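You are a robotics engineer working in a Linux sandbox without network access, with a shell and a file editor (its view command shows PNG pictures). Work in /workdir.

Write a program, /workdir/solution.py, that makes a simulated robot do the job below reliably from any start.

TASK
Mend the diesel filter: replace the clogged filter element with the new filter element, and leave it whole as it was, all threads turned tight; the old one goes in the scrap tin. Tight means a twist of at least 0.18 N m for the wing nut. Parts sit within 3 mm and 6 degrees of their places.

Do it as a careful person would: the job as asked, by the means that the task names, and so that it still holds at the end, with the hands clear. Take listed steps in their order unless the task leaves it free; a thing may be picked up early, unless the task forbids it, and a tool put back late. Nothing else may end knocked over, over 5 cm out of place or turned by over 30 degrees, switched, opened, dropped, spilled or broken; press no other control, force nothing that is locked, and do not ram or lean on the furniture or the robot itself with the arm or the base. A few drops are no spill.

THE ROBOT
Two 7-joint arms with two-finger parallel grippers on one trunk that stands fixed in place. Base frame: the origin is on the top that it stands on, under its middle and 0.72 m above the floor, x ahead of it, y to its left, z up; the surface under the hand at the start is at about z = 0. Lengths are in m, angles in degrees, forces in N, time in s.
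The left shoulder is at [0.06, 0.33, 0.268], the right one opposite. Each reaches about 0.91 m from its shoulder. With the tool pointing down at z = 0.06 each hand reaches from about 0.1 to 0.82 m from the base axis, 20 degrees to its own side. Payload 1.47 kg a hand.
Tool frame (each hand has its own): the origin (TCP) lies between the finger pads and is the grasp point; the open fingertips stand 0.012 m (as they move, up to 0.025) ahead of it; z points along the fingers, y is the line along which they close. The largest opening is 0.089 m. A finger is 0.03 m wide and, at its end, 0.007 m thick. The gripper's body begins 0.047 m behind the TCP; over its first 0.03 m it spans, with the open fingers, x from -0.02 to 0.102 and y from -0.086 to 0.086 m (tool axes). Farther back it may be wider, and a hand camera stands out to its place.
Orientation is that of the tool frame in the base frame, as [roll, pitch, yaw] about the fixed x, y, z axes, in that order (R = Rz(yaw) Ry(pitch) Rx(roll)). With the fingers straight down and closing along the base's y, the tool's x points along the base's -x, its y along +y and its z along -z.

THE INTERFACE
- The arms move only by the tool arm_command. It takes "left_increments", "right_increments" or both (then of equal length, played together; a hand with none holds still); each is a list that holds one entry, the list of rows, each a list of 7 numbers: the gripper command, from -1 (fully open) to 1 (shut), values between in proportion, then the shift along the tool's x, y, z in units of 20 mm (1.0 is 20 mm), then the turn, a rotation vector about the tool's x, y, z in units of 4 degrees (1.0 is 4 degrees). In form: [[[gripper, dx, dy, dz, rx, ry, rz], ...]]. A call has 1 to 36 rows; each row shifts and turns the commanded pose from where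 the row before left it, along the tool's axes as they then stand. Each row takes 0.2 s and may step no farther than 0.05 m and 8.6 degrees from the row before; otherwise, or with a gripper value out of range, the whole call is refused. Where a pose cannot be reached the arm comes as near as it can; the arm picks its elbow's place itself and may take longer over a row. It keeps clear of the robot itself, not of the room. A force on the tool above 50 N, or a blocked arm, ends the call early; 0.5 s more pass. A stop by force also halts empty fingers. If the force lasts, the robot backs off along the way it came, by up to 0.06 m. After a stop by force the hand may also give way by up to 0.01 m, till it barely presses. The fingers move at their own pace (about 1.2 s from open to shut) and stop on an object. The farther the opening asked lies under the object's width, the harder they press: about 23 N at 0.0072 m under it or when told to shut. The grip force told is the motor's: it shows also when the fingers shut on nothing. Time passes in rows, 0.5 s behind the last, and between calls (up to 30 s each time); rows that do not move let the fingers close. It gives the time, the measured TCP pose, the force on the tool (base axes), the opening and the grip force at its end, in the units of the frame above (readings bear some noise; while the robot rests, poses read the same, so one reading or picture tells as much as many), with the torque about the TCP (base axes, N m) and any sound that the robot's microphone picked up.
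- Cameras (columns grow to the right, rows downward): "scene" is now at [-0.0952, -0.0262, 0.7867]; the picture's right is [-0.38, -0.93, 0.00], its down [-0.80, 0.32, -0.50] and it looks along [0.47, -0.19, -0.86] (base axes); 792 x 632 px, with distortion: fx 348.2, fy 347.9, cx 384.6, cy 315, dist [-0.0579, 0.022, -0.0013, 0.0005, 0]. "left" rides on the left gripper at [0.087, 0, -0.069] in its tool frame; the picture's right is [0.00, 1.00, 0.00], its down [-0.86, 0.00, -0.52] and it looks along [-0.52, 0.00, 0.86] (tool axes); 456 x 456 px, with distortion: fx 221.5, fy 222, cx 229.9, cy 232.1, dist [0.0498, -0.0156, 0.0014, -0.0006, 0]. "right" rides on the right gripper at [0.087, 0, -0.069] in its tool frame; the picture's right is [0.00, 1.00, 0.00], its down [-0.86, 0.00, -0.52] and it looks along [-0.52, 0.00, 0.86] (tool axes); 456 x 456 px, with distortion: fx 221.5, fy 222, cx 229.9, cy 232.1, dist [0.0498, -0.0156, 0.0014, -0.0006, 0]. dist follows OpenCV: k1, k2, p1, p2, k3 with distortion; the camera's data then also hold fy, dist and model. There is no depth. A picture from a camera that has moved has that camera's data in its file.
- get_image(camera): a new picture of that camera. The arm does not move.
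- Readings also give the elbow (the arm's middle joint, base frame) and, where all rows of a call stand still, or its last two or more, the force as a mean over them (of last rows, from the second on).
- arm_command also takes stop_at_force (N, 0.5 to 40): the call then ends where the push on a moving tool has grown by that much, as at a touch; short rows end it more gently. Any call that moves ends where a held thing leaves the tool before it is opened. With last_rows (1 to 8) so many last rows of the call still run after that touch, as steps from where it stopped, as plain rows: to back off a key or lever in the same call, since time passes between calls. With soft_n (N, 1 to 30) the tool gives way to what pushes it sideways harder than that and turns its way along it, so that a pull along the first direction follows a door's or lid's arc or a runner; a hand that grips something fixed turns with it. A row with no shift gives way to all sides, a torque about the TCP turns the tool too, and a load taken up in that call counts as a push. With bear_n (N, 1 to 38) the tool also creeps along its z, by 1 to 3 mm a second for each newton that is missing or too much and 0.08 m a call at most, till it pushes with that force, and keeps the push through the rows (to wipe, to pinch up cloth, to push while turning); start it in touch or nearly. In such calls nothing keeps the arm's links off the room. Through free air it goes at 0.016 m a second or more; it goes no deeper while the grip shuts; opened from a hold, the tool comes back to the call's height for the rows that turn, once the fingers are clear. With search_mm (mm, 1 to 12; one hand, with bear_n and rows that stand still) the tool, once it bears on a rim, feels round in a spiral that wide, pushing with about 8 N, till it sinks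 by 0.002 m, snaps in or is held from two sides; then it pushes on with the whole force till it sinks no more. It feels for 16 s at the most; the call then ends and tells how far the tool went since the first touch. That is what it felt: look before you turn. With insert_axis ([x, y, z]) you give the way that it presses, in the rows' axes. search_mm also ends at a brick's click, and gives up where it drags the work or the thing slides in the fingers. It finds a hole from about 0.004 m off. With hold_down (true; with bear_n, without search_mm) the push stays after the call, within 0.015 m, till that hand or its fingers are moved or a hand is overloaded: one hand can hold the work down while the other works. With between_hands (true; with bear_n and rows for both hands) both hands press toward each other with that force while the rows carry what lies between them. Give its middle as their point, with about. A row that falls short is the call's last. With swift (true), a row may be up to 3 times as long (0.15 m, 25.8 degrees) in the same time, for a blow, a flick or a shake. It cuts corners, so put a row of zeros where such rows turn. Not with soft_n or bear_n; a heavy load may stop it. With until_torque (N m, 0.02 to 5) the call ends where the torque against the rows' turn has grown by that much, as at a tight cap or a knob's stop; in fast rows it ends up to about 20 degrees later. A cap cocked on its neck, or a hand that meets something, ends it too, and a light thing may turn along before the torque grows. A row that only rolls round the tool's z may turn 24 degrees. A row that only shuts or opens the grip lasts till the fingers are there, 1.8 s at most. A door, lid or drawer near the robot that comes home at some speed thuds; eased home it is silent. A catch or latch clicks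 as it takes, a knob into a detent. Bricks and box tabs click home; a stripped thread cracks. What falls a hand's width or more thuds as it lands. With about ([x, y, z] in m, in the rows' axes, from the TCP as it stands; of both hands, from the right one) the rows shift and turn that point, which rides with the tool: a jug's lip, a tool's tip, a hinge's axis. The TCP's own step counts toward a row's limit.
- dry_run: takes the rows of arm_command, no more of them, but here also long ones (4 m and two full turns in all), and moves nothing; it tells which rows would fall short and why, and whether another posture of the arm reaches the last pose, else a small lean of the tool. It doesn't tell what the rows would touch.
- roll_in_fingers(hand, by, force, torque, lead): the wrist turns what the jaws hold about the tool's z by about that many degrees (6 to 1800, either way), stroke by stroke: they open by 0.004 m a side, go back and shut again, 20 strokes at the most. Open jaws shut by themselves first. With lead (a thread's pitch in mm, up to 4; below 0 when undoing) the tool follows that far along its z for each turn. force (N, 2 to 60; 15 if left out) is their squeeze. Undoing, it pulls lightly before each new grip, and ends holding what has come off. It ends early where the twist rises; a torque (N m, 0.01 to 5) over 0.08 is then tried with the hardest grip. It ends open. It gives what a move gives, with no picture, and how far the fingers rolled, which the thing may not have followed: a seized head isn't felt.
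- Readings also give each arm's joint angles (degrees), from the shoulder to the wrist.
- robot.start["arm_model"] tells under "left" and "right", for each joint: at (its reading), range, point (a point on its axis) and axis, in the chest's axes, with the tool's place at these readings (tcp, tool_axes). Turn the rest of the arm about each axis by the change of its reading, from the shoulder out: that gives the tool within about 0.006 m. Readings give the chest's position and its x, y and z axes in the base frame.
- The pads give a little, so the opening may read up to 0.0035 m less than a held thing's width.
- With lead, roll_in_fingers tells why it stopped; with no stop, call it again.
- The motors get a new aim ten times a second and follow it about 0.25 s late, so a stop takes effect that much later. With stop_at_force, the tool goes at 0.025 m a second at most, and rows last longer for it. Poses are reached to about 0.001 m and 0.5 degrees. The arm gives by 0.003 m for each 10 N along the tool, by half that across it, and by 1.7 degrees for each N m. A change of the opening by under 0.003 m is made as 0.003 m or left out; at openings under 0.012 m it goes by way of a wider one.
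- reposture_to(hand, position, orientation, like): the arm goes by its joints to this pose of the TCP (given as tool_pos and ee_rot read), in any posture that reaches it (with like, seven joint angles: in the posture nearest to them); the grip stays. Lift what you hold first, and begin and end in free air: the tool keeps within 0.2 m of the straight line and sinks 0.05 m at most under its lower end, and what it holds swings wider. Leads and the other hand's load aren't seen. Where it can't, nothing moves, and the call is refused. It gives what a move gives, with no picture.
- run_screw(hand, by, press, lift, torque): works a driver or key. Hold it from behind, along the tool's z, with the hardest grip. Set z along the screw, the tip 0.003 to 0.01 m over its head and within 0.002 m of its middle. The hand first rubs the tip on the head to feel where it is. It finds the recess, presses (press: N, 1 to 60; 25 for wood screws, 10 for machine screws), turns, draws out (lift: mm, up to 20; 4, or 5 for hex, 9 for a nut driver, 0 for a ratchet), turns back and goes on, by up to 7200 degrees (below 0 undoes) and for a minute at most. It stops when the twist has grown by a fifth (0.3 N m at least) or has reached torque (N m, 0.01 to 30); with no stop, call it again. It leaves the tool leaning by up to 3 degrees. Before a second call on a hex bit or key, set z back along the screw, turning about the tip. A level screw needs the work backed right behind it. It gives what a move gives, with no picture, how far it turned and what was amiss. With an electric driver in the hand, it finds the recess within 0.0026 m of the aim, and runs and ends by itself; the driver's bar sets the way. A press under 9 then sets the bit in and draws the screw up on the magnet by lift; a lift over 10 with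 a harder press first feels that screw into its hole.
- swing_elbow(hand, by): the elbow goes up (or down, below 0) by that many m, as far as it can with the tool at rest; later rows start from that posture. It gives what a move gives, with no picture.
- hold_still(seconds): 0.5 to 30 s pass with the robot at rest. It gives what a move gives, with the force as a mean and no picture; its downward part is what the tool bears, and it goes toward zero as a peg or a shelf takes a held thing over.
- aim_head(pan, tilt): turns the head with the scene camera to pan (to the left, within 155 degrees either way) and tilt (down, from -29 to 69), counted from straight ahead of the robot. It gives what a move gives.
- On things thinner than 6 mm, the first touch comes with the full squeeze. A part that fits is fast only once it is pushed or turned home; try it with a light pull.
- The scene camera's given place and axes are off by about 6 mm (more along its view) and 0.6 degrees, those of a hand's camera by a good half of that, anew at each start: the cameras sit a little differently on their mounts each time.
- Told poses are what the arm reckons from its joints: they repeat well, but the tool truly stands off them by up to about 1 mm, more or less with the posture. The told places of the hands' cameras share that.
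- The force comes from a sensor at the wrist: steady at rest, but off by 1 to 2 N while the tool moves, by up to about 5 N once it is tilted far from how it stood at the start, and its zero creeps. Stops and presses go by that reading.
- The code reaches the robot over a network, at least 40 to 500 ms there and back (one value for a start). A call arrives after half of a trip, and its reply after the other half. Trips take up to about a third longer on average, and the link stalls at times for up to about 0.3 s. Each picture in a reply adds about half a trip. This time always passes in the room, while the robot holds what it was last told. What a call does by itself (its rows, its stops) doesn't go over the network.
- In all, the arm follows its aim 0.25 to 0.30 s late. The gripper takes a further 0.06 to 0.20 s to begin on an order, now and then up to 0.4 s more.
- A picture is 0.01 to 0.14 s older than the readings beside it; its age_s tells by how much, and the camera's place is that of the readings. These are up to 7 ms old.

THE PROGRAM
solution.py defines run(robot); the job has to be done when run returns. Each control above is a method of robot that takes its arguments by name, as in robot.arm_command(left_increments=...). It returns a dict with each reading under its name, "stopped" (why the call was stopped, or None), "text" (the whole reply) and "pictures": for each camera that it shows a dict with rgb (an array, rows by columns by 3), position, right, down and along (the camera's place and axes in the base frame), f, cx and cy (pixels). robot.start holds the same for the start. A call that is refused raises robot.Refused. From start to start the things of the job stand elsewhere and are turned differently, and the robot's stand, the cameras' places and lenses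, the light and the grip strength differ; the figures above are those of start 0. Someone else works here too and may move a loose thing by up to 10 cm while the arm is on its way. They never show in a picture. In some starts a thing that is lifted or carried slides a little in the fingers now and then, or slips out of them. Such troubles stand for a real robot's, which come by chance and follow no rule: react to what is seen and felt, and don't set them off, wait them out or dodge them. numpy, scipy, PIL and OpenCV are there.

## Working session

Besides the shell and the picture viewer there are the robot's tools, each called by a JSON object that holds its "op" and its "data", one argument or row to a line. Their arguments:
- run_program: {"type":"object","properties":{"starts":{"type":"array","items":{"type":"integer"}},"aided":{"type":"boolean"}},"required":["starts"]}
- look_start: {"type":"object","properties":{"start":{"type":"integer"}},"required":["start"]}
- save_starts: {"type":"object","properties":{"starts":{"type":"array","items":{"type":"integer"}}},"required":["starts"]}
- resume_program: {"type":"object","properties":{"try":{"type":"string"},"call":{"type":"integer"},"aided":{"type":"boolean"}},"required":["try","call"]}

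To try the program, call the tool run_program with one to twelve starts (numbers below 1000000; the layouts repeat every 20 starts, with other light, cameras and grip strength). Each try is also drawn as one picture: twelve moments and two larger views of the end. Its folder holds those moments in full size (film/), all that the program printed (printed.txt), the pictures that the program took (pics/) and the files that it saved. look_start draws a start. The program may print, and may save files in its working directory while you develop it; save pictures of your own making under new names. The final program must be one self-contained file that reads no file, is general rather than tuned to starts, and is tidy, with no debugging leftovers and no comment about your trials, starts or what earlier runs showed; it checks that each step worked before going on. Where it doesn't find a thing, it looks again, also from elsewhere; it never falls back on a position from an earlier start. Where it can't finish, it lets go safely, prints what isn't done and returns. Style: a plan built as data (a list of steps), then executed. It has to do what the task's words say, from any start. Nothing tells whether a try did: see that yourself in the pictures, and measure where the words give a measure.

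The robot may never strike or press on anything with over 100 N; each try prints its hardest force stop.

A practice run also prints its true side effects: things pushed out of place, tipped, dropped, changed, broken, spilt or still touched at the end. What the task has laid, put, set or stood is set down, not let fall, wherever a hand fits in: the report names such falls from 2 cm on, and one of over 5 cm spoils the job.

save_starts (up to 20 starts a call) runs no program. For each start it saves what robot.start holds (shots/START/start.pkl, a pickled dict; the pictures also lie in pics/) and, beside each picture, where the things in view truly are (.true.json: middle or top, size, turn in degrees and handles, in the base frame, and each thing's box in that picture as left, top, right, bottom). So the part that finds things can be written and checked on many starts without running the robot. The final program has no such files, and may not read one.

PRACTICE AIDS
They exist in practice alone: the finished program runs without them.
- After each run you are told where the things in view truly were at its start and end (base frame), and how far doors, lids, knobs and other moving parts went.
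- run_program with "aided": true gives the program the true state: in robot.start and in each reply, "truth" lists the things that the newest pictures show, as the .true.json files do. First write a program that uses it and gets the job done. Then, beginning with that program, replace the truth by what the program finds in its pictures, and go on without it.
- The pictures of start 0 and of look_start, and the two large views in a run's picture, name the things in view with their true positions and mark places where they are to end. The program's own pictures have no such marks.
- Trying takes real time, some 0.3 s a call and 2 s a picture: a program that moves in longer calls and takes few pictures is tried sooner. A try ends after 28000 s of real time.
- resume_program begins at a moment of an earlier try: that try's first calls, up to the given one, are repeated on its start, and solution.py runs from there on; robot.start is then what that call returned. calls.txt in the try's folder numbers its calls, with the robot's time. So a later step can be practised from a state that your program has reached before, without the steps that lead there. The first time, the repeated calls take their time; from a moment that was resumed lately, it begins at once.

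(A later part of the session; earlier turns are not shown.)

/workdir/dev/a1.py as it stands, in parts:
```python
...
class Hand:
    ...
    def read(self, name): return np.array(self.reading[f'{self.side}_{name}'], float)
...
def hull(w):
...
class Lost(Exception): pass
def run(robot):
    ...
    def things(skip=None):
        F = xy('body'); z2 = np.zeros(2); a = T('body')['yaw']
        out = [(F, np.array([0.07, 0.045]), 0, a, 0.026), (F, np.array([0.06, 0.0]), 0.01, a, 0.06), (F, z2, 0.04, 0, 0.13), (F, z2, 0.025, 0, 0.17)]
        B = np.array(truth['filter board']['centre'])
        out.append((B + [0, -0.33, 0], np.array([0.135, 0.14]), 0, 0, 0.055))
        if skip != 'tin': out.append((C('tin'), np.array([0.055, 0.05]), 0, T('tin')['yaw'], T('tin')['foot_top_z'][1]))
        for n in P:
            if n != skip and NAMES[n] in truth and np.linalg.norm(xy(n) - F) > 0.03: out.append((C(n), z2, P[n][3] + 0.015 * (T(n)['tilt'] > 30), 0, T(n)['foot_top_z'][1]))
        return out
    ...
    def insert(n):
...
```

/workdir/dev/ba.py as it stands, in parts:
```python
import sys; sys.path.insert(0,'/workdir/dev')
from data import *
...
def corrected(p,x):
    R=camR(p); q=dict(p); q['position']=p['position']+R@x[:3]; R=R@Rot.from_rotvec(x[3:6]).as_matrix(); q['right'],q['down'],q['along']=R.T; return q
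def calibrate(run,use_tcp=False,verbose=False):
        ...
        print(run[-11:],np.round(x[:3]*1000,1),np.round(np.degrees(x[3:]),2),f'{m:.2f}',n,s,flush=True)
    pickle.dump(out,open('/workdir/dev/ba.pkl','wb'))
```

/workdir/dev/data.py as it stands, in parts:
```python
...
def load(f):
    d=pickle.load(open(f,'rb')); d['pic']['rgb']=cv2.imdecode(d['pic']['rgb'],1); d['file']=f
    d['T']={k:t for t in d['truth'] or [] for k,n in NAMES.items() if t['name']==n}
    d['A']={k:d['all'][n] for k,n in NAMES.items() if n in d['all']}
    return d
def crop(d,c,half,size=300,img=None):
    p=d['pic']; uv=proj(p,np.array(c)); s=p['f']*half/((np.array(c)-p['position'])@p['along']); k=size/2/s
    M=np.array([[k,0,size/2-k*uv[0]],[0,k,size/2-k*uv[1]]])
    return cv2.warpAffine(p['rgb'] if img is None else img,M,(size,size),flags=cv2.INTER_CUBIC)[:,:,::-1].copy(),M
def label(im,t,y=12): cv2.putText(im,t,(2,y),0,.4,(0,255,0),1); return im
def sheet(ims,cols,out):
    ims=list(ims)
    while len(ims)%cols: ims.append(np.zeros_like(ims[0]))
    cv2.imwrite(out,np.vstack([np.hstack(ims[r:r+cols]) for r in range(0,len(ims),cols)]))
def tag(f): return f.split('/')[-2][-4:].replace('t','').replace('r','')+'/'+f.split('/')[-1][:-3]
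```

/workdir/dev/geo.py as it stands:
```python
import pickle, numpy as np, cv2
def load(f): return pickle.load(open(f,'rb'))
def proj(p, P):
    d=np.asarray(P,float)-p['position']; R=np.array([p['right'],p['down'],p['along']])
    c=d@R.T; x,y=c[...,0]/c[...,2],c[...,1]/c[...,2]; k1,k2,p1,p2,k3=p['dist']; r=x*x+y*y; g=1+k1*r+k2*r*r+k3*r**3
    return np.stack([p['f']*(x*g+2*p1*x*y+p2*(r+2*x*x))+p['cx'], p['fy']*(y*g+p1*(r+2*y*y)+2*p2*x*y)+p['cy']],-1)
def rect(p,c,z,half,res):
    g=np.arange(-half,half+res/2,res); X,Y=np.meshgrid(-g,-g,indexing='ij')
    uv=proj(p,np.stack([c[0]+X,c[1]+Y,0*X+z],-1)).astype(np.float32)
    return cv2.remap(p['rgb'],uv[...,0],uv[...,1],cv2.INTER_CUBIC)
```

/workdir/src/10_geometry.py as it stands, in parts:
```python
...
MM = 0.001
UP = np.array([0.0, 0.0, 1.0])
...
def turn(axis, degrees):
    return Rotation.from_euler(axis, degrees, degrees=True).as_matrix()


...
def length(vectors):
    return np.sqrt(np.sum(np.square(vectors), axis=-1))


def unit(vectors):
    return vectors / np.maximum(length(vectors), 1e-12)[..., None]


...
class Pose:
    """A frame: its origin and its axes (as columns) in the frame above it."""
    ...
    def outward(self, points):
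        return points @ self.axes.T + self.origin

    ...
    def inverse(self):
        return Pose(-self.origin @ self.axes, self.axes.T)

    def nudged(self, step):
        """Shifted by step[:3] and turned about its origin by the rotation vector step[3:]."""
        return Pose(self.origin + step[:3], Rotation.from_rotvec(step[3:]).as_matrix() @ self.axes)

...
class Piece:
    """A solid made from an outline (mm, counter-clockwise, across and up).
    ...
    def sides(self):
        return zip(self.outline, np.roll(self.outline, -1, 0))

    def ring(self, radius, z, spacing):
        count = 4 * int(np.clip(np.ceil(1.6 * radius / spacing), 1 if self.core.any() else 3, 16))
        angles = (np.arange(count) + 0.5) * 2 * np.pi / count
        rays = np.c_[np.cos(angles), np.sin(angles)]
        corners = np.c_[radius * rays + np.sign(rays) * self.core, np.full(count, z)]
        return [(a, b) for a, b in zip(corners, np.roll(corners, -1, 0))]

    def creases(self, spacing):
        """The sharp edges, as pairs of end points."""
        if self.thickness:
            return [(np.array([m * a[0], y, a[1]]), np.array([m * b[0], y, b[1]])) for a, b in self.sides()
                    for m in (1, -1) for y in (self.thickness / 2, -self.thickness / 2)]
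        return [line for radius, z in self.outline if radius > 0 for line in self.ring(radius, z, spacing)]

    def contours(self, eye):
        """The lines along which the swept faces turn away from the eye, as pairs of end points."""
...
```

View /tmp/m.png

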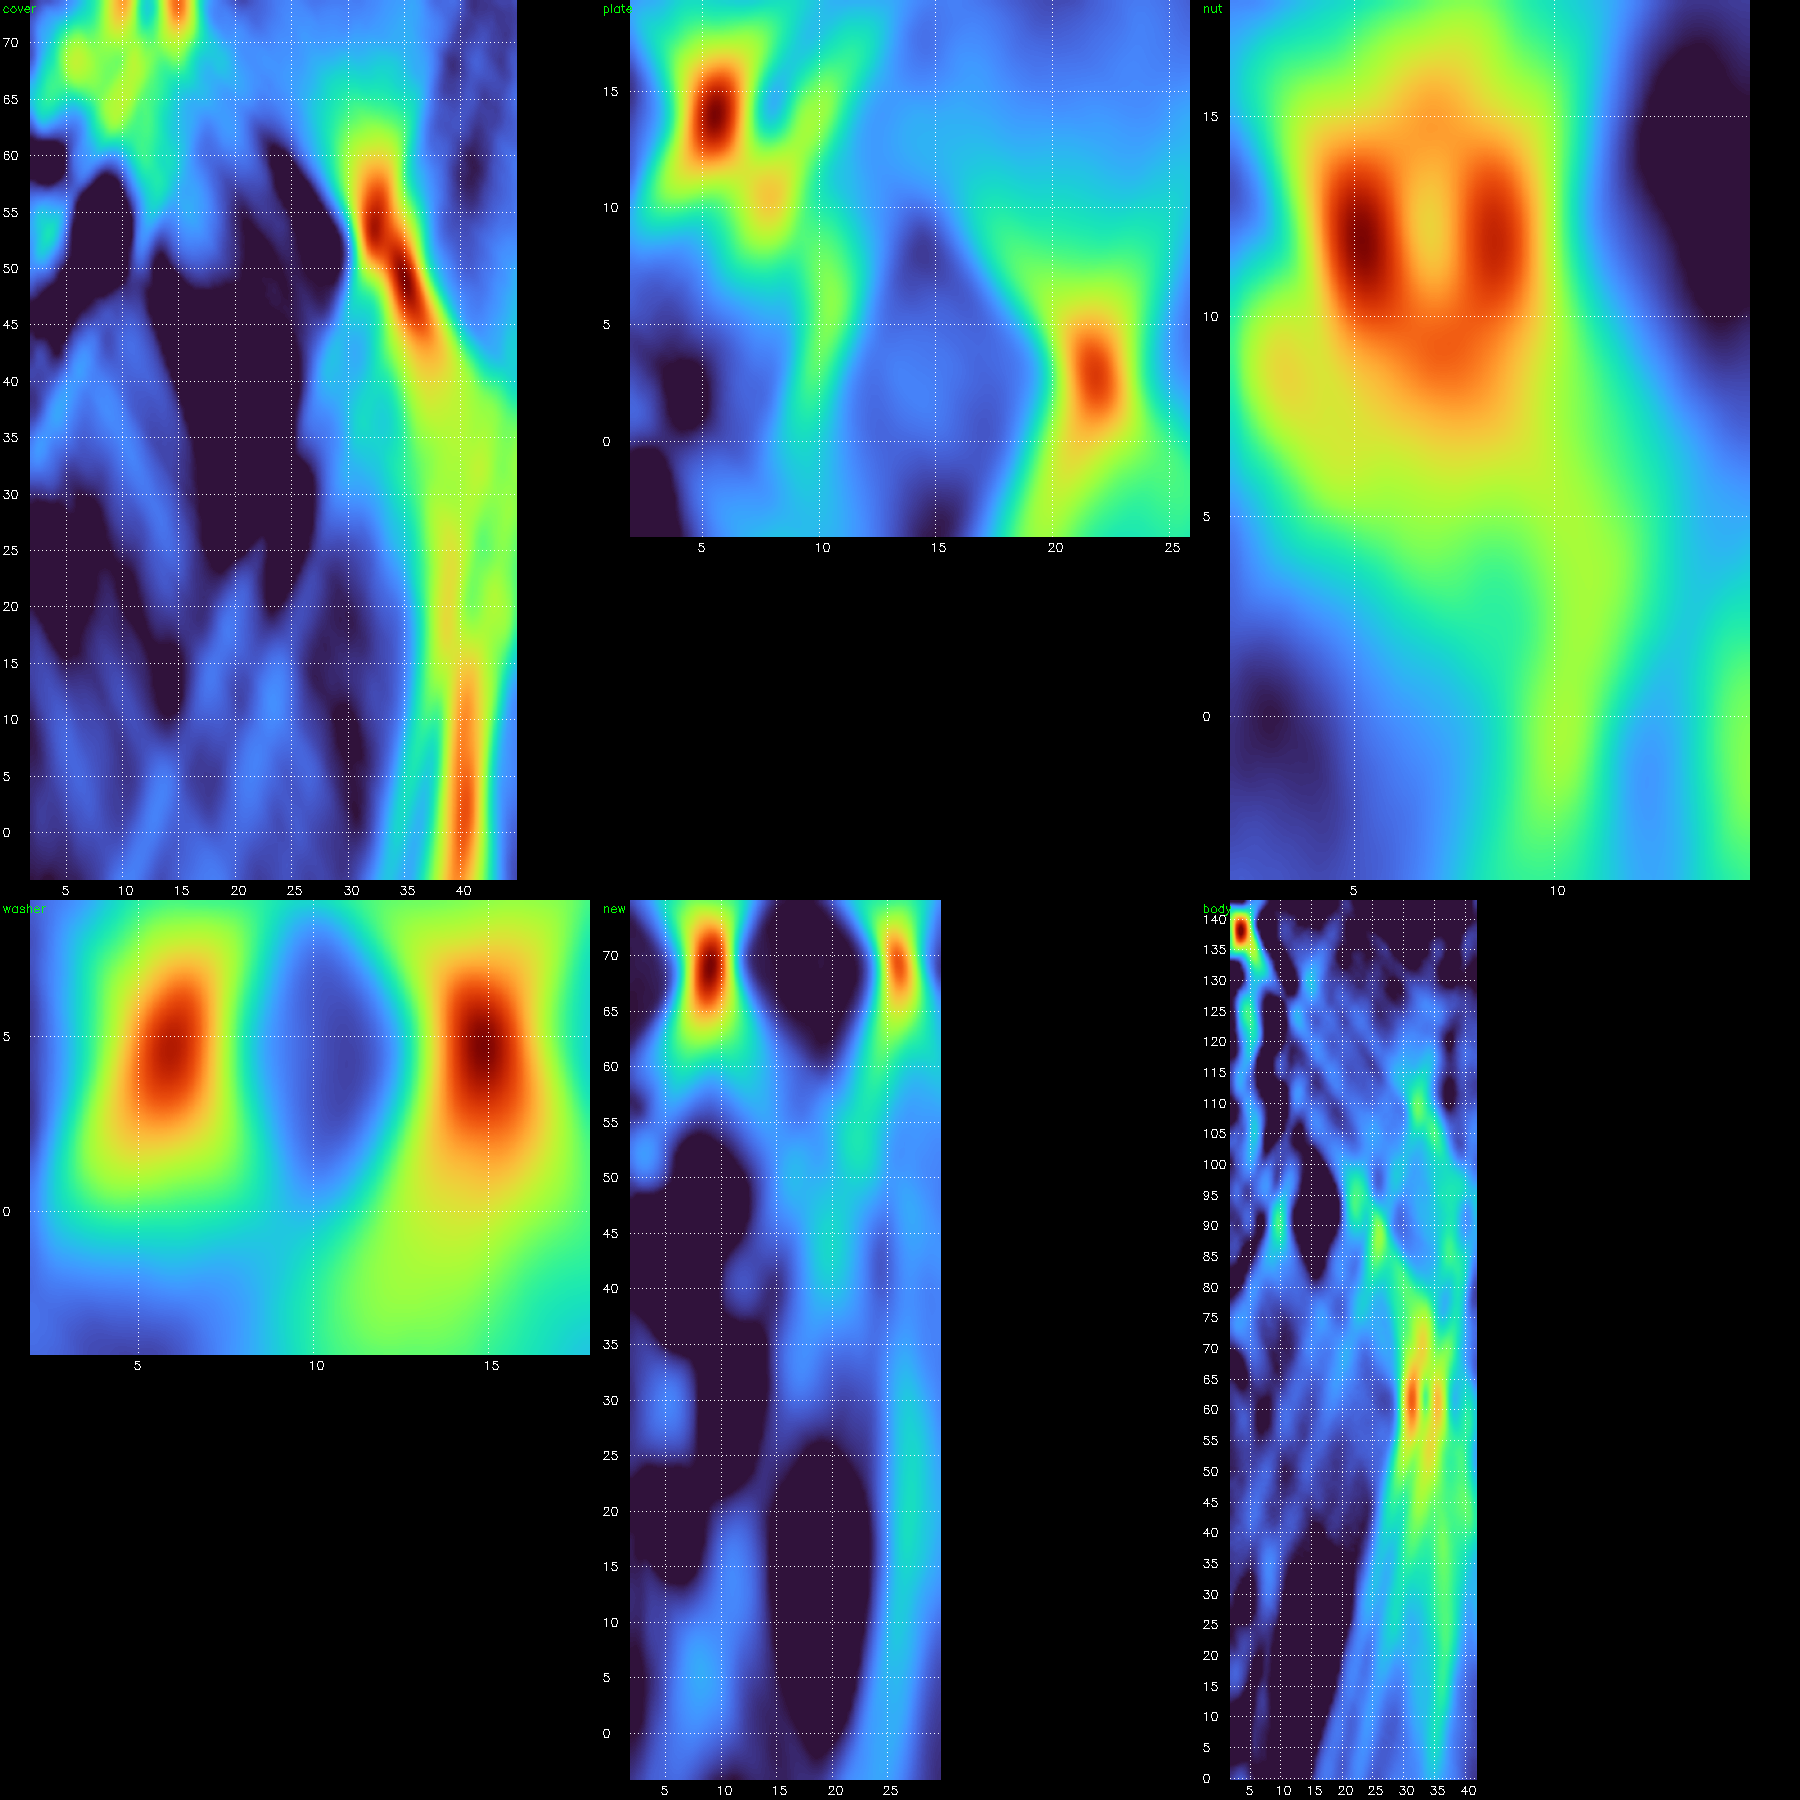

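```bash
cd /workdir; cat > /tmp/v5.py <<'E'
import sys; sys.path.insert(0,'/workdir/dev')
from data import *
from ba import corrected
from scipy.spatial.transform import Rotation as Rot
BA=pickle.load(open('/workdir/dev/ba.pkl','rb'))
def L(f):
    d=load(f); d['pic']=corrected(d['pic'],BA[f.split('/')[-2]]); return d
def plane(d,o,u,v,hu,hv,res):
    U,V=np.meshgrid(np.arange(-hu,hu,res),np.arange(hv,-hv,-res)); P=np.array(o)+U[...,None]*np.array(u)*1e-3+V[...,None]*np.array(v)*1e-3
    uv=proj(d['pic'],P).astype(np.float32); return cv2.remap(d['pic']['rgb'],uv[...,0],uv[...,1],cv2.INTER_CUBIC)[...,::-1].astype(np.float32)
def grid(im,hu,hv,res,step,oz=0):
    im=im.clip(0,255).astype(np.uint8).copy()
    for a in range(-(hu//step)*step,hu,step): x=int((a+hu)/res); im[::4,x]=(0,255,0); cv2.putText(im,str(a),(x,10),0,.35,(0,255,255),1)
    for a in range(-(hv//step)*step+step,hv+1,step): y=int((hv-a)/res); im[y,::4]=(0,255,0); cv2.putText(im,str(a+oz),(0,y),0,.35,(0,255,255),1)
    return im
fs=sorted(glob.glob('/workdir/runs/01[023]*/*_cal.pk'))
D=[L(f) for f in fs[:72]]
ims=[]
for z in (.021,.023,.025):
    im=np.median([plane(d,[*d['A']['body']['centre'][:2],z],[0,1,0],[-1,0,0],75,75,.25) for d in D[:36]],0); ims.append(label(grid(im,75,75,.25,10),str(z),30))
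S=[d for d in D if abs(d['pic']['right'][1])>.9 and d['pic']['position'][2]<.3]
im=np.mean([plane(d,[*d['A']['body']['centre'][:2],.16]-np.array(d['pic']['along'])*[1,0,0]/abs(d['pic']['along'][0])*.002,[0,1,0],[0,0,1],30,30,.1) for d in S if d['pic']['along'][2]<-.8],0); ims.append(grid(im,30,30,.1,5,15))
im=np.mean([plane(d,[*d['A']['body']['centre'][:2],.16]-np.array(d['pic']['along'])*[1,0,0]/abs(d['pic']['along'][0])*.002,[0,1,0],[0,0,1],30,30,.1) for d in S if d['pic']['along'][2]>-.8],0); ims.append(grid(im,30,30,.1,5,15))
im=np.mean([plane(d,[*d['A']['body']['centre'][:2],.06],[0,1,0],[0,0,1],75,75,.25) for d in S if d['pic']['along'][2]<-.8],0); ims.append(grid(im,75,75,.25,10,45))
def tin(z):
    o=[]
    for f in sorted(glob.glob('/workdir/runs/01[023]*/*_tin.pk'))+sorted(glob.glob('/workdir/runs/01[023]*/*survey*.pk'))[::3]:
        d=L(f); t=d['T'].get('tin')
        if not t or t['tilt']>1: continue
        uv=proj(d['pic'],np.array(t['centre']))
        if not(40<uv[0]<410 and 40<uv[1]<240): continue
        a=np.radians(t['yaw']); o.append(plane(d,[*t['centre'][:2],t['foot_top_z'][0]+z],[np.cos(a),np.sin(a),0],[-np.sin(a),np.cos(a),0],75,75,.25))
    return label(grid(np.mean(o,0),75,75,.25,10),f'{z} {len(o)}',30)
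ims+=[tin(.035),tin(.002)]
d=L(glob.glob('/workdir/runs/013_start52/032*')[0]); t=d['A']['nut']; print(t)
im,M=crop(d,t['centre'],.03,600); ims.append(grid(im,30,30,.1,5))
sheet(ims,3,'/tmp/m.png')
E
time python3 /tmp/v5.py
```

```text
{'name': 'wing nut', 'centre': [0.472, 0.053, 0.008], 'size': [0.049, 0.021, 0.024], 'yaw': -95.0, 'tilt': 119, 'foot_top_z': [-0.007, 0.022]}
real	0m26.825s
user	0m22.260s
sys	0m6.244s
```

View /tmp/m.png

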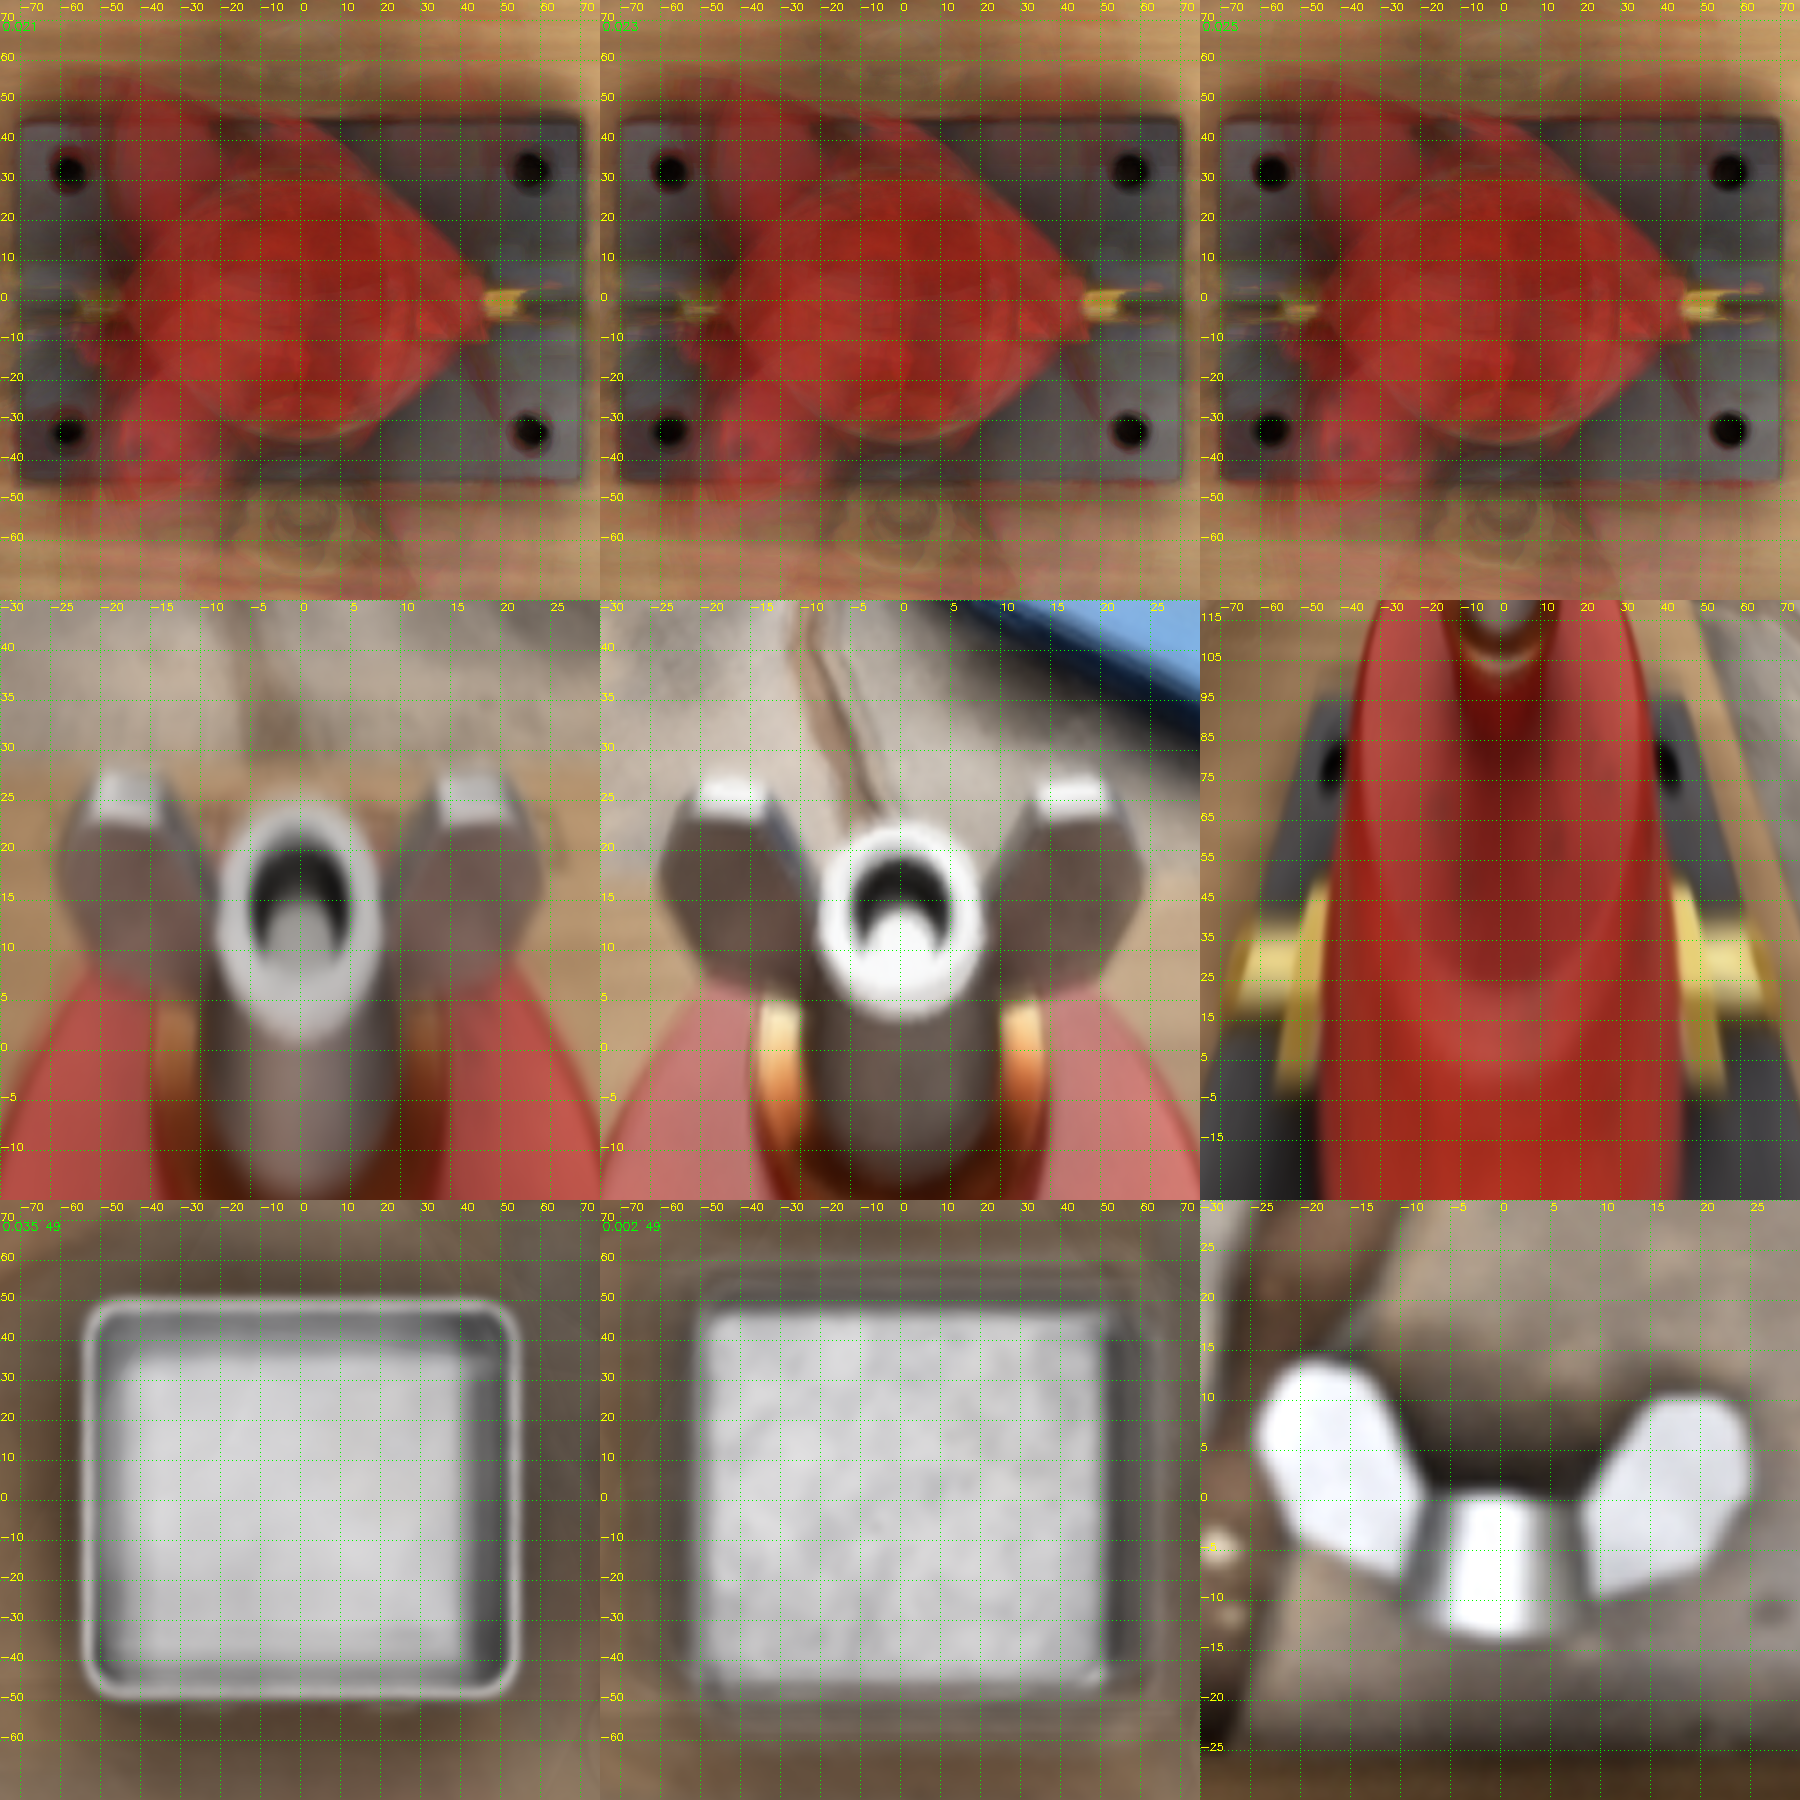

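```bash
cd /workdir; cat >> src/10_geometry.py <<'E'

    def faces(self, spacing):
        """Points spread over the surface, with their outward normals."""
        if self.thickness:
            middle = self.outline.mean(0)
            spots = np.vstack([[middle], middle + 0.6 * (self.outline - middle)])
            found = [(m * x, s * self.thickness / 2, z, 0, s, 0) for x, z in spots for m in (1, -1) for s in (1, -1)]
        else:
            found = []
            for a, b in self.sides():
                count, (dr, dz) = round(length(b - a) / spacing + 0.2), unit(b - a)
                for radius, z in a + np.outer((np.arange(count) + 0.5) / max(count, 1), b - a):
                    if radius > 0:
                        middles = self.strokes(self.ring(radius, z, spacing), spacing)
                        points, spans = self.place.inward(middles[0]), unit(middles[1] @ self.place.axes)
                        found += list(np.c_[points, dz * spans[:, 1], -dz * spans[:, 0], np.full(len(points), -dr)])
        found = np.array(found).reshape(-1, 6)
        return self.place.outward(found[:, :3]), found[:, 3:] @ self.place.axes.T


class Shape:
    """A rigid thing made of pieces; its origin is the middle of its foot."""

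    def __init__(self, *pieces, spacing):
        self.pieces, self.spacing = pieces, spacing * MM
        self.creases = self._join(p.strokes(p.creases(self.spacing), self.spacing) for p in pieces)
        self.skin, self.normals = self._join(p.faces(2 * self.spacing) for p in pieces)
        self.hull = np.vstack([self.creases[0], self.skin])
        self.middle = UP * (self.hull[:, 2].max() + self.hull[:, 2].min()) / 2
        self.height = self.hull[:, 2].max()
        self.radius = length(self.hull[:, :2]).max()
        self.reach = length(self.hull - self.middle).max()

    @staticmethod
    def _join(pairs):
        return tuple(np.vstack(column) for column in zip(*pairs))

    def distance(self, points):
        return np.min([piece.distance(points) for piece in self.pieces], axis=0)

    def edges(self, eye):
        """The strokes that may show as edges from the eye: their middles and their spans."""
        return self._join([self.creases] + [p.strokes(p.contours(eye), self.spacing) for p in self.pieces])

    def hides(self, points, eye, steps=24):
        """Whether the shape stands between each of the points and the eye."""
        rays = unit(eye - points)
        nearest = np.sum((self.middle - points) * rays, -1)
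        chord = np.sqrt(np.maximum(self.reach ** 2 - length(self.middle - points) ** 2 + nearest ** 2, 0))
        first, last = np.maximum(nearest - chord, 0.8 * MM), nearest + chord
        crossing, hidden = np.flatnonzero(last > first), np.zeros(len(points), bool)
        way = first[crossing, None] + (last - first)[crossing, None] * np.linspace(0, 1, steps) ** 1.6
        marched = points[crossing, None] + way[..., None] * rays[crossing, None]
        hidden[crossing] = (self.distance(marched) < -0.3 * MM).any(-1)
        return hidden


def tube(inner, outer, height):
    return [(inner, 0), (outer, 0), (outer, height), (inner, height)]


def nipple(side):
    outline = [(0, 35), (9, 35), (9, 51), (4.5, 51), (4.5, 69), (0, 69)]
    return Piece(outline, place=Pose(30 * MM * UP, turn('y', 90 * side)))


def bolt_hole(x, y):
    return Piece([(0, 9), (4.5, 10), (0, 10)], place=Pose((x * MM, y * MM, 0)))


NUT = Shape(Piece([(5.2, 0), (10.4, 0), (8.6, 12), (5.2, 12)]),
            Piece([(9.6, 2.6), (20, 6.3), (24.5, 17), (21, 23.6), (13.5, 23), (8.4, 12)], thickness=4), spacing=2)
WASHER = Shape(Piece(tube(6, 15, 5)), spacing=2)
COVER = Shape(Piece([(37, 0), (40, 0), (40, 9), (36, 9), (36, 47), (32.4, 54), (12, 54), (12, 69), (6, 69), (6, 50),
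                     (31, 50), (32.5, 46), (32.5, 6), (37, 6)]), spacing=4)
PLATE = Shape(Piece([(5.8, 0), (22, 0), (22, 3), (10, 3), (9.8, 14), (5.8, 14)]), spacing=2.5)
ELEMENT = Shape(Piece([(9.3, 0), (26, 0), (26, 3), (26, 67), (26, 70), (9.3, 70)]), spacing=4)
BODY = Shape(Piece(tube(0, 1, 10), core=(69, 44)),
             Piece([(0, 10), (35.6, 10), (35.6, 62), (31.5, 62), (31.5, 20), (0, 20)]),
             Piece([(0, 20), (5, 20), (5, 136), (3.3, 138), (0, 138)]),
             nipple(1), nipple(-1), *(bolt_hole(x, y) for x in (57.5, -57.5) for y in (32.5, -32.5)), spacing=4)
TIN = Shape(Piece([(0, 0), (9, 0), (10.5, 35), (7.5, 35), (6.5, 3), (0, 3)], core=(45, 40)), spacing=6)
BOARD = Shape(Piece(tube(0, 1, 15), core=(163, 134)), spacing=12)
E
cat > src/20_vision.py <<'E'


# ---------------------------------------------------------------- vision

def fingertip(opening):
    """How far the fingertips stand ahead of the grasp point."""
    return float(np.interp(opening, [0.03, 0.04, 0.05, 0.06, 0.075, 0.089], [0.025, 0.024, 0.0228, 0.021, 0.017, 0.012]))


@dataclass
class Thing:
    shape: Shape
    pose: Pose

    @property
    def middle(self):
        return self.pose.outward(self.shape.middle)

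    @property
    def points(self):
        return self.pose.outward(self.shape.hull)

    def distance(self, points):
        return self.shape.distance(self.pose.inward(points))


class Mount:
    """How a hand's camera truly sits, relative to where it is said to sit."""

    def __init__(self):
        self.offset = Pose()


class View:
    """A picture from a hand's camera, with the pose and the opening of that hand."""

    def __init__(self, picture, mount, tool, opening):
        left, _, right = np.linalg.svd(np.array([picture[k] for k in ('right', 'down', 'along')], float).T)
        self.told, self.mount = Pose(picture['position'], left @ right), mount
        self.tool, self.opening, self.rgb = tool, opening, np.asarray(picture['rgb'])
        self.lens = np.array([[picture['f'], 0, picture['cx']], [0, picture['fy'], picture['cy']], [0, 0, 1]], float)
        self.distortion = np.array(picture['dist'], float)
        self.size = np.array(self.rgb.shape[1::-1])

    @property
    def camera(self):
        return self.told @ self.mount.offset

    def project(self, points):
        local = self.camera.inward(points)
        flat = np.clip(local[..., :2] / np.maximum(local[..., 2:], 1e-3), -1.3, 1.3)
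        (x, y), (k1, k2, p1, p2, k3) = np.moveaxis(flat, -1, 0), self.distortion
        r2 = x * x + y * y
        swell = 1 + r2 * (k1 + r2 * (k2 + r2 * k3))
        bent = np.stack([x * swell + 2 * p1 * x * y + p2 * (r2 + 2 * x * x),
                         y * swell + 2 * p2 * x * y + p1 * (r2 + 2 * y * y)], -1)
        return bent * np.diag(self.lens)[:2] + self.lens[:2, 2]

    def meet(self, pixel, z):
        """Where the ray through the pixel reaches the height z."""
        x, y = cv2.undistortPoints(np.array([[pixel]], float), self.lens, self.distortion).ravel()
        ray = self.camera.axes @ [x, y, 1]
        return self.camera.origin + ray * (z - self.camera.origin[2]) / min(ray[2], -1e-3)

    @cached_property
    def lab(self):
        return cv2.cvtColor(cv2.GaussianBlur(self.rgb.astype(np.float32) / 255, (0, 0), 0.6), cv2.COLOR_RGB2Lab)

    @cached_property
    def hand(self):
        """1 where the picture shows a finger, 2 where it shows the gripper's body or is at its border."""
        mask, tip, gap = np.zeros(self.size[::-1], np.uint8), fingertip(self.opening), self.opening / 2
        sections = [(tip + 0.001, 0.016, gap + 0.008), (tip - 0.018, 0.017, gap + 0.011),
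                    (tip - 0.02, 0.018, gap + 0.018), (tip - 0.04, 0.02, gap + 0.022), (-0.047, 0.022, 0.07)]
        for side in (1, -1):
            for pair in zip(sections, sections[1:]):
                corners = [(m * half, side * y, z) for z, half, outer in pair for m in (1, -1) for y in (gap - MM, outer)]
                outline = np.rint(self.project(self.tool.outward(np.array(corners)))).astype(np.int32)
                cv2.fillConvexPoly(mask, cv2.convexHull(outline), 1)
        mask[round(0.88 * self.size[1]):] = mask[:3] = mask[:, :3] = mask[:, -3:] = 2
        return mask

    def sample(self, image, pixels):
        column, row = np.moveaxis(np.clip(np.rint(pixels).astype(int), 0, self.size - 1), -1, 0)
        return image[row, column]

    def shows(self, points, things=(), steps=24):
        """Whether each point is in the picture, and not behind the hand or one of the things."""
        cover = self.sample(self.hand, self.project(points))
        between = np.abs(self.tool.inward(points)[:, 1]) < self.opening / 2 - 1.5 * MM
        seen = (cover == 0) | (cover == 1) & between
        for thing in things:
            seen[seen] = ~thing.shape.hides(thing.pose.inward(points[seen]), thing.pose.inward(self.camera.origin), steps)
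        return seen

    def trace(self, thing, others=(), steps=48):
        """The thing's edges that should show: middles and spans in the base frame."""
        middles, spans = thing.shape.edges(thing.pose.inward(self.camera.origin))
        seen = self.shows(thing.pose.outward(middles), (thing, *others), steps)
        return middles[seen], spans[seen]

    def draw(self, pose, middles, spans):
        """Strokes as the picture should show them: their pixels, unit normals and lengths."""
        first, last = (self.project(pose.outward(middles + half * spans)) for half in (-0.5, 0.5))
        along = last - first
        return (first + last) / 2, unit(along)[:, ::-1] * [1, -1], length(along)

    def probe(self, pixels, normals, spread):
        """Looks across each stroke for an edge: how far off it lies, and how plain it is (0 to 1)."""
        across = np.arange(-np.ceil(2.5 * spread) - 1, np.ceil(2.5 * spread) + 1.25, 0.5)
        line = pixels[:, None] + across[:, None] * normals[:, None]
        along = (normals[:, ::-1] * [1, -1])[:, None]
        left, middle, right = (cv2.remap(self.lab, (line + side * along).astype(np.float32), None, cv2.INTER_CUBIC)
                               for side in (-1, 0, 1))
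        colours = (left + middle + right) / 3
        slope = length(colours[:, 2:] - colours[:, :-2])
        drift = length(right - left)[:, 2:-2] / 2
        before, peak, after = slope[:, :-2], slope[:, 1:-1], slope[:, 2:]
        plain = peak ** 2 / (peak ** 2 + 2.0 ** 2 + 3 * drift ** 2) * ((peak >= before) & (peak > after))
        offsets = across[2:-2] + 0.25 * (after - before) / np.maximum(2 * peak - before - after, 1e-6) * (plain > 0)
        best = np.argmax(plain * peak ** 0.3 * np.exp(-0.5 * (offsets / spread) ** 2), axis=1)[:, None]
        return np.take_along_axis(offsets, best, 1)[:, 0], np.take_along_axis(plain, best, 1)[:, 0]

    def pull(self, points, normals):
        """How many pixels each point moves along its normal for each metre that it moves in the base frame."""
        local = self.camera.inward(points)
        inward = -np.sum(normals * local[:, :2], -1) / local[:, 2]
        return (np.c_[normals, inward] * self.lens[0, 0] / local[:, 2:]) @ self.camera.axes.T


def measure(view, pose, strokes, spread):
    """Edge offsets in pixels, their weights, and the strokes' places and pulls."""
    pixels, normals, lengths = view.draw(pose, *strokes)
    offsets, plain = view.probe(pixels, normals, spread)
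    weights = np.minimum(lengths, 6) / 6 * plain / (1 + (offsets / (0.7 * spread)) ** 2) / spread ** 2
    points = pose.outward(strokes[0])
    return offsets, weights, points, view.pull(points, normals)


def refine(thing, views, slack, others=(), spreads=(2.5, 2, 1.5, 1.2, 1, 0.8)):
    """Moves the thing onto the edges in the views; slack is its doubt in m and radians (x, y, z, three turns)."""
    pivot, total, thing = Pose(thing.shape.middle), np.zeros(6), Thing(thing.shape, thing.pose)
    firmness = np.diag(1 / np.square(slack))
    for number, spread in enumerate(spreads):
        if number % 3 == 0:
            traces = [(view, view.trace(thing, others)) for view in views]
        normal, drive = firmness.copy(), -firmness @ total
        for view, strokes in traces:
            if len(strokes[0]):
                offsets, weights, points, pulls = measure(view, thing.pose, strokes, spread)
                rows = np.c_[pulls, np.cross(points - thing.middle, pulls)]
                normal += rows.T @ (rows * weights[:, None])
                drive += rows.T @ (offsets * weights)
        step = np.linalg.solve(normal, drive)
        total += step
        thing.pose = (thing.pose @ pivot).nudged(step) @ pivot.inverse()
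    return thing
E
cat > dev/eng.py <<'E'
import sys,glob,pickle,os,time; sys.path.insert(0,'/workdir/dev')
from data import load,crop,label,sheet,tag
for _f in sorted(glob.glob('/workdir/src/[0-9]*.py')): exec(compile(open(_f).read(),_f,'exec'))
np.set_printoptions(legacy='1.25',suppress=True,linewidth=160)
BA=pickle.load(open('/workdir/dev/ba.pkl','rb'))
SH=dict(nut=NUT,washer=WASHER,cover=COVER,plate=PLATE,old=ELEMENT,new=ELEMENT,body=BODY,tin=TIN,board=BOARD)
def ba_mount(run):
    m=Mount(); x=BA[run]; m.offset=Pose(x[:3],Rotation.from_rotvec(x[3:]).as_matrix()); return m
def view_of(f,mount=None):
    d=load(f); r=d['rep']
    v=View(d['pic'],mount or ba_mount(f.split('/')[-2]),Pose(r['right_tool_pos'],Rotation.from_euler('xyz',r['right_ee_rot'],degrees=True).as_matrix()),float(r['right_width'])); v.d=d; v.tag=tag(f); return v
def true_thing(t,n):
    R=turn('z',t['yaw']); return Thing(SH[n],Pose(np.array(t['centre'])-R@(SH[n].height/2*UP),R))
def overlay(v,things,c=None,half=None,size=450,others=(),text=''):
    c=things[0].middle if c is None else c; half=half or things[0].shape.reach*1.25
    uv=v.project(c); s=v.lens[0,0]*half/v.camera.inward(c)[2]; k=size/2/s; M=np.array([[k,0,size/2-k*uv[0]],[0,k,size/2-k*uv[1]]])
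    im=cv2.warpAffine(v.rgb,M,(size,size),flags=cv2.INTER_CUBIC)[:,:,::-1].copy()
    for t in things:
        st=v.trace(t,[o for o in [*things,*others] if o is not t]); px,n,l=v.draw(t.pose,*st)
        for p in px@M[:,:2].T+M[:,2]: cv2.circle(im,(int(p[0]*8),int(p[1]*8)),8,(0,255,0),-1,cv2.LINE_AA,3)
    return label(label(im,getattr(v,'tag','')),text,26)
def G(p): return sorted(glob.glob('/workdir/runs/'+p))
E
cat > /tmp/v6.py <<'E'
exec(open('/workdir/dev/eng.py').read())
ims=[]
for p in ['012_start25/003*','012_start25/011*','012_start25/016*','012_start25/024*','012_start25/041*','012_start25/055*','012_start25/063*','012_start25/079*','012_start41/003*','012_start41/016*','013_start49/016*','013_start54/011*']:
    v=view_of(G(p)[0]); im=v.rgb[:,:,::-1].copy(); e=cv2.morphologyEx(v.hand,cv2.MORPH_GRADIENT,np.ones((2,2)))>0; im[e]=(0,255,0); ims.append(label(im,v.tag+f' {v.opening}'))
sheet(ims,4,'/tmp/m.png')
E
time python3 /tmp/v6.py
```

```text
real	0m1.600s
user	0m1.144s
sys	0m0.121s
```

View /tmp/m.png

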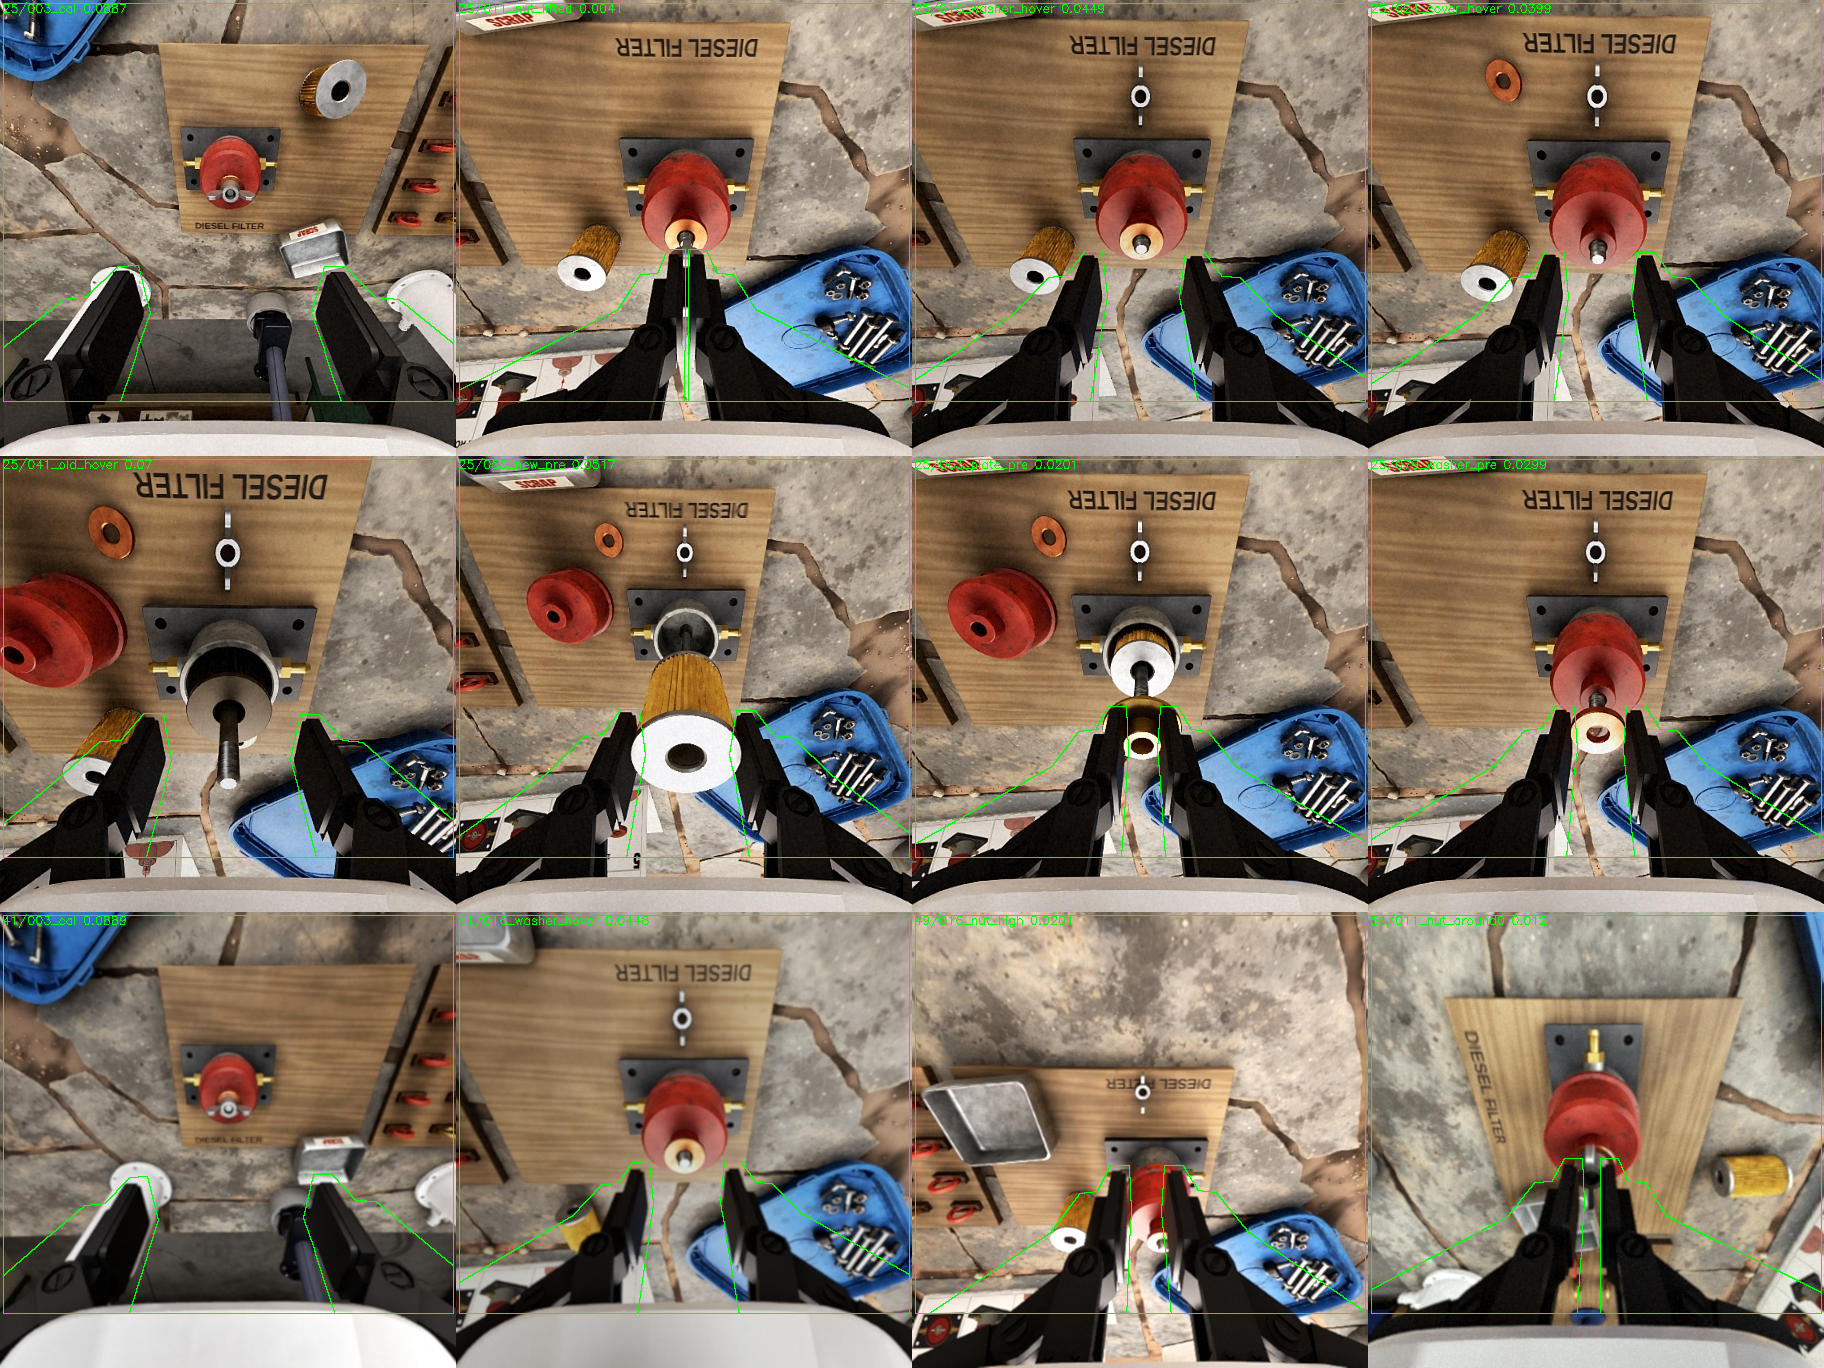

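```bash
cd /workdir; cat > /tmp/v7.py <<'E'
exec(open('/workdir/dev/eng.py').read())
def grid(im,hu,hv,res,step,oz=0):
    im=im.clip(0,255).astype(np.uint8).copy()
    for a in range(-(hu//step)*step,hu,step): x=int((a+hu)/res); im[::4,x]=(0,255,0); cv2.putText(im,str(a),(x,10),0,.35,(0,255,255),1)
    for a in range(-(hv//step)*step+step,hv+1,step): y=int((hv-a)/res); im[y,::4]=(0,255,0); cv2.putText(im,str(a+oz),(0,y),0,.35,(0,255,255),1)
    return im
ims=[]
for p in ['nut_lifted','plate_pre','washer_hover','old_hover','cal','new_lifted']:
    o=[]
    for f in G(f'01[023]*/*_{p}.pk')[:14]:
        v=view_of(f); U,V=np.meshgrid(np.arange(-90,90,.2),np.arange(40,-60,-.2)); P=np.stack([0*U+14,U,V],-1)*1e-3
        o.append(cv2.remap(v.rgb,v.project(v.tool.outward(P)).astype(np.float32),None,cv2.INTER_CUBIC)[...,::-1])
    ims.append(label(grid((np.mean(o,0)/255)**.6*255,90,50,.2,10,-10),f'{p} {v.opening}',30))
sheet(ims,2,'/tmp/m.png')
E
time python3 /tmp/v7.py
```

```text
real	0m8.214s
user	0m7.340s
sys	0m1.303s
```

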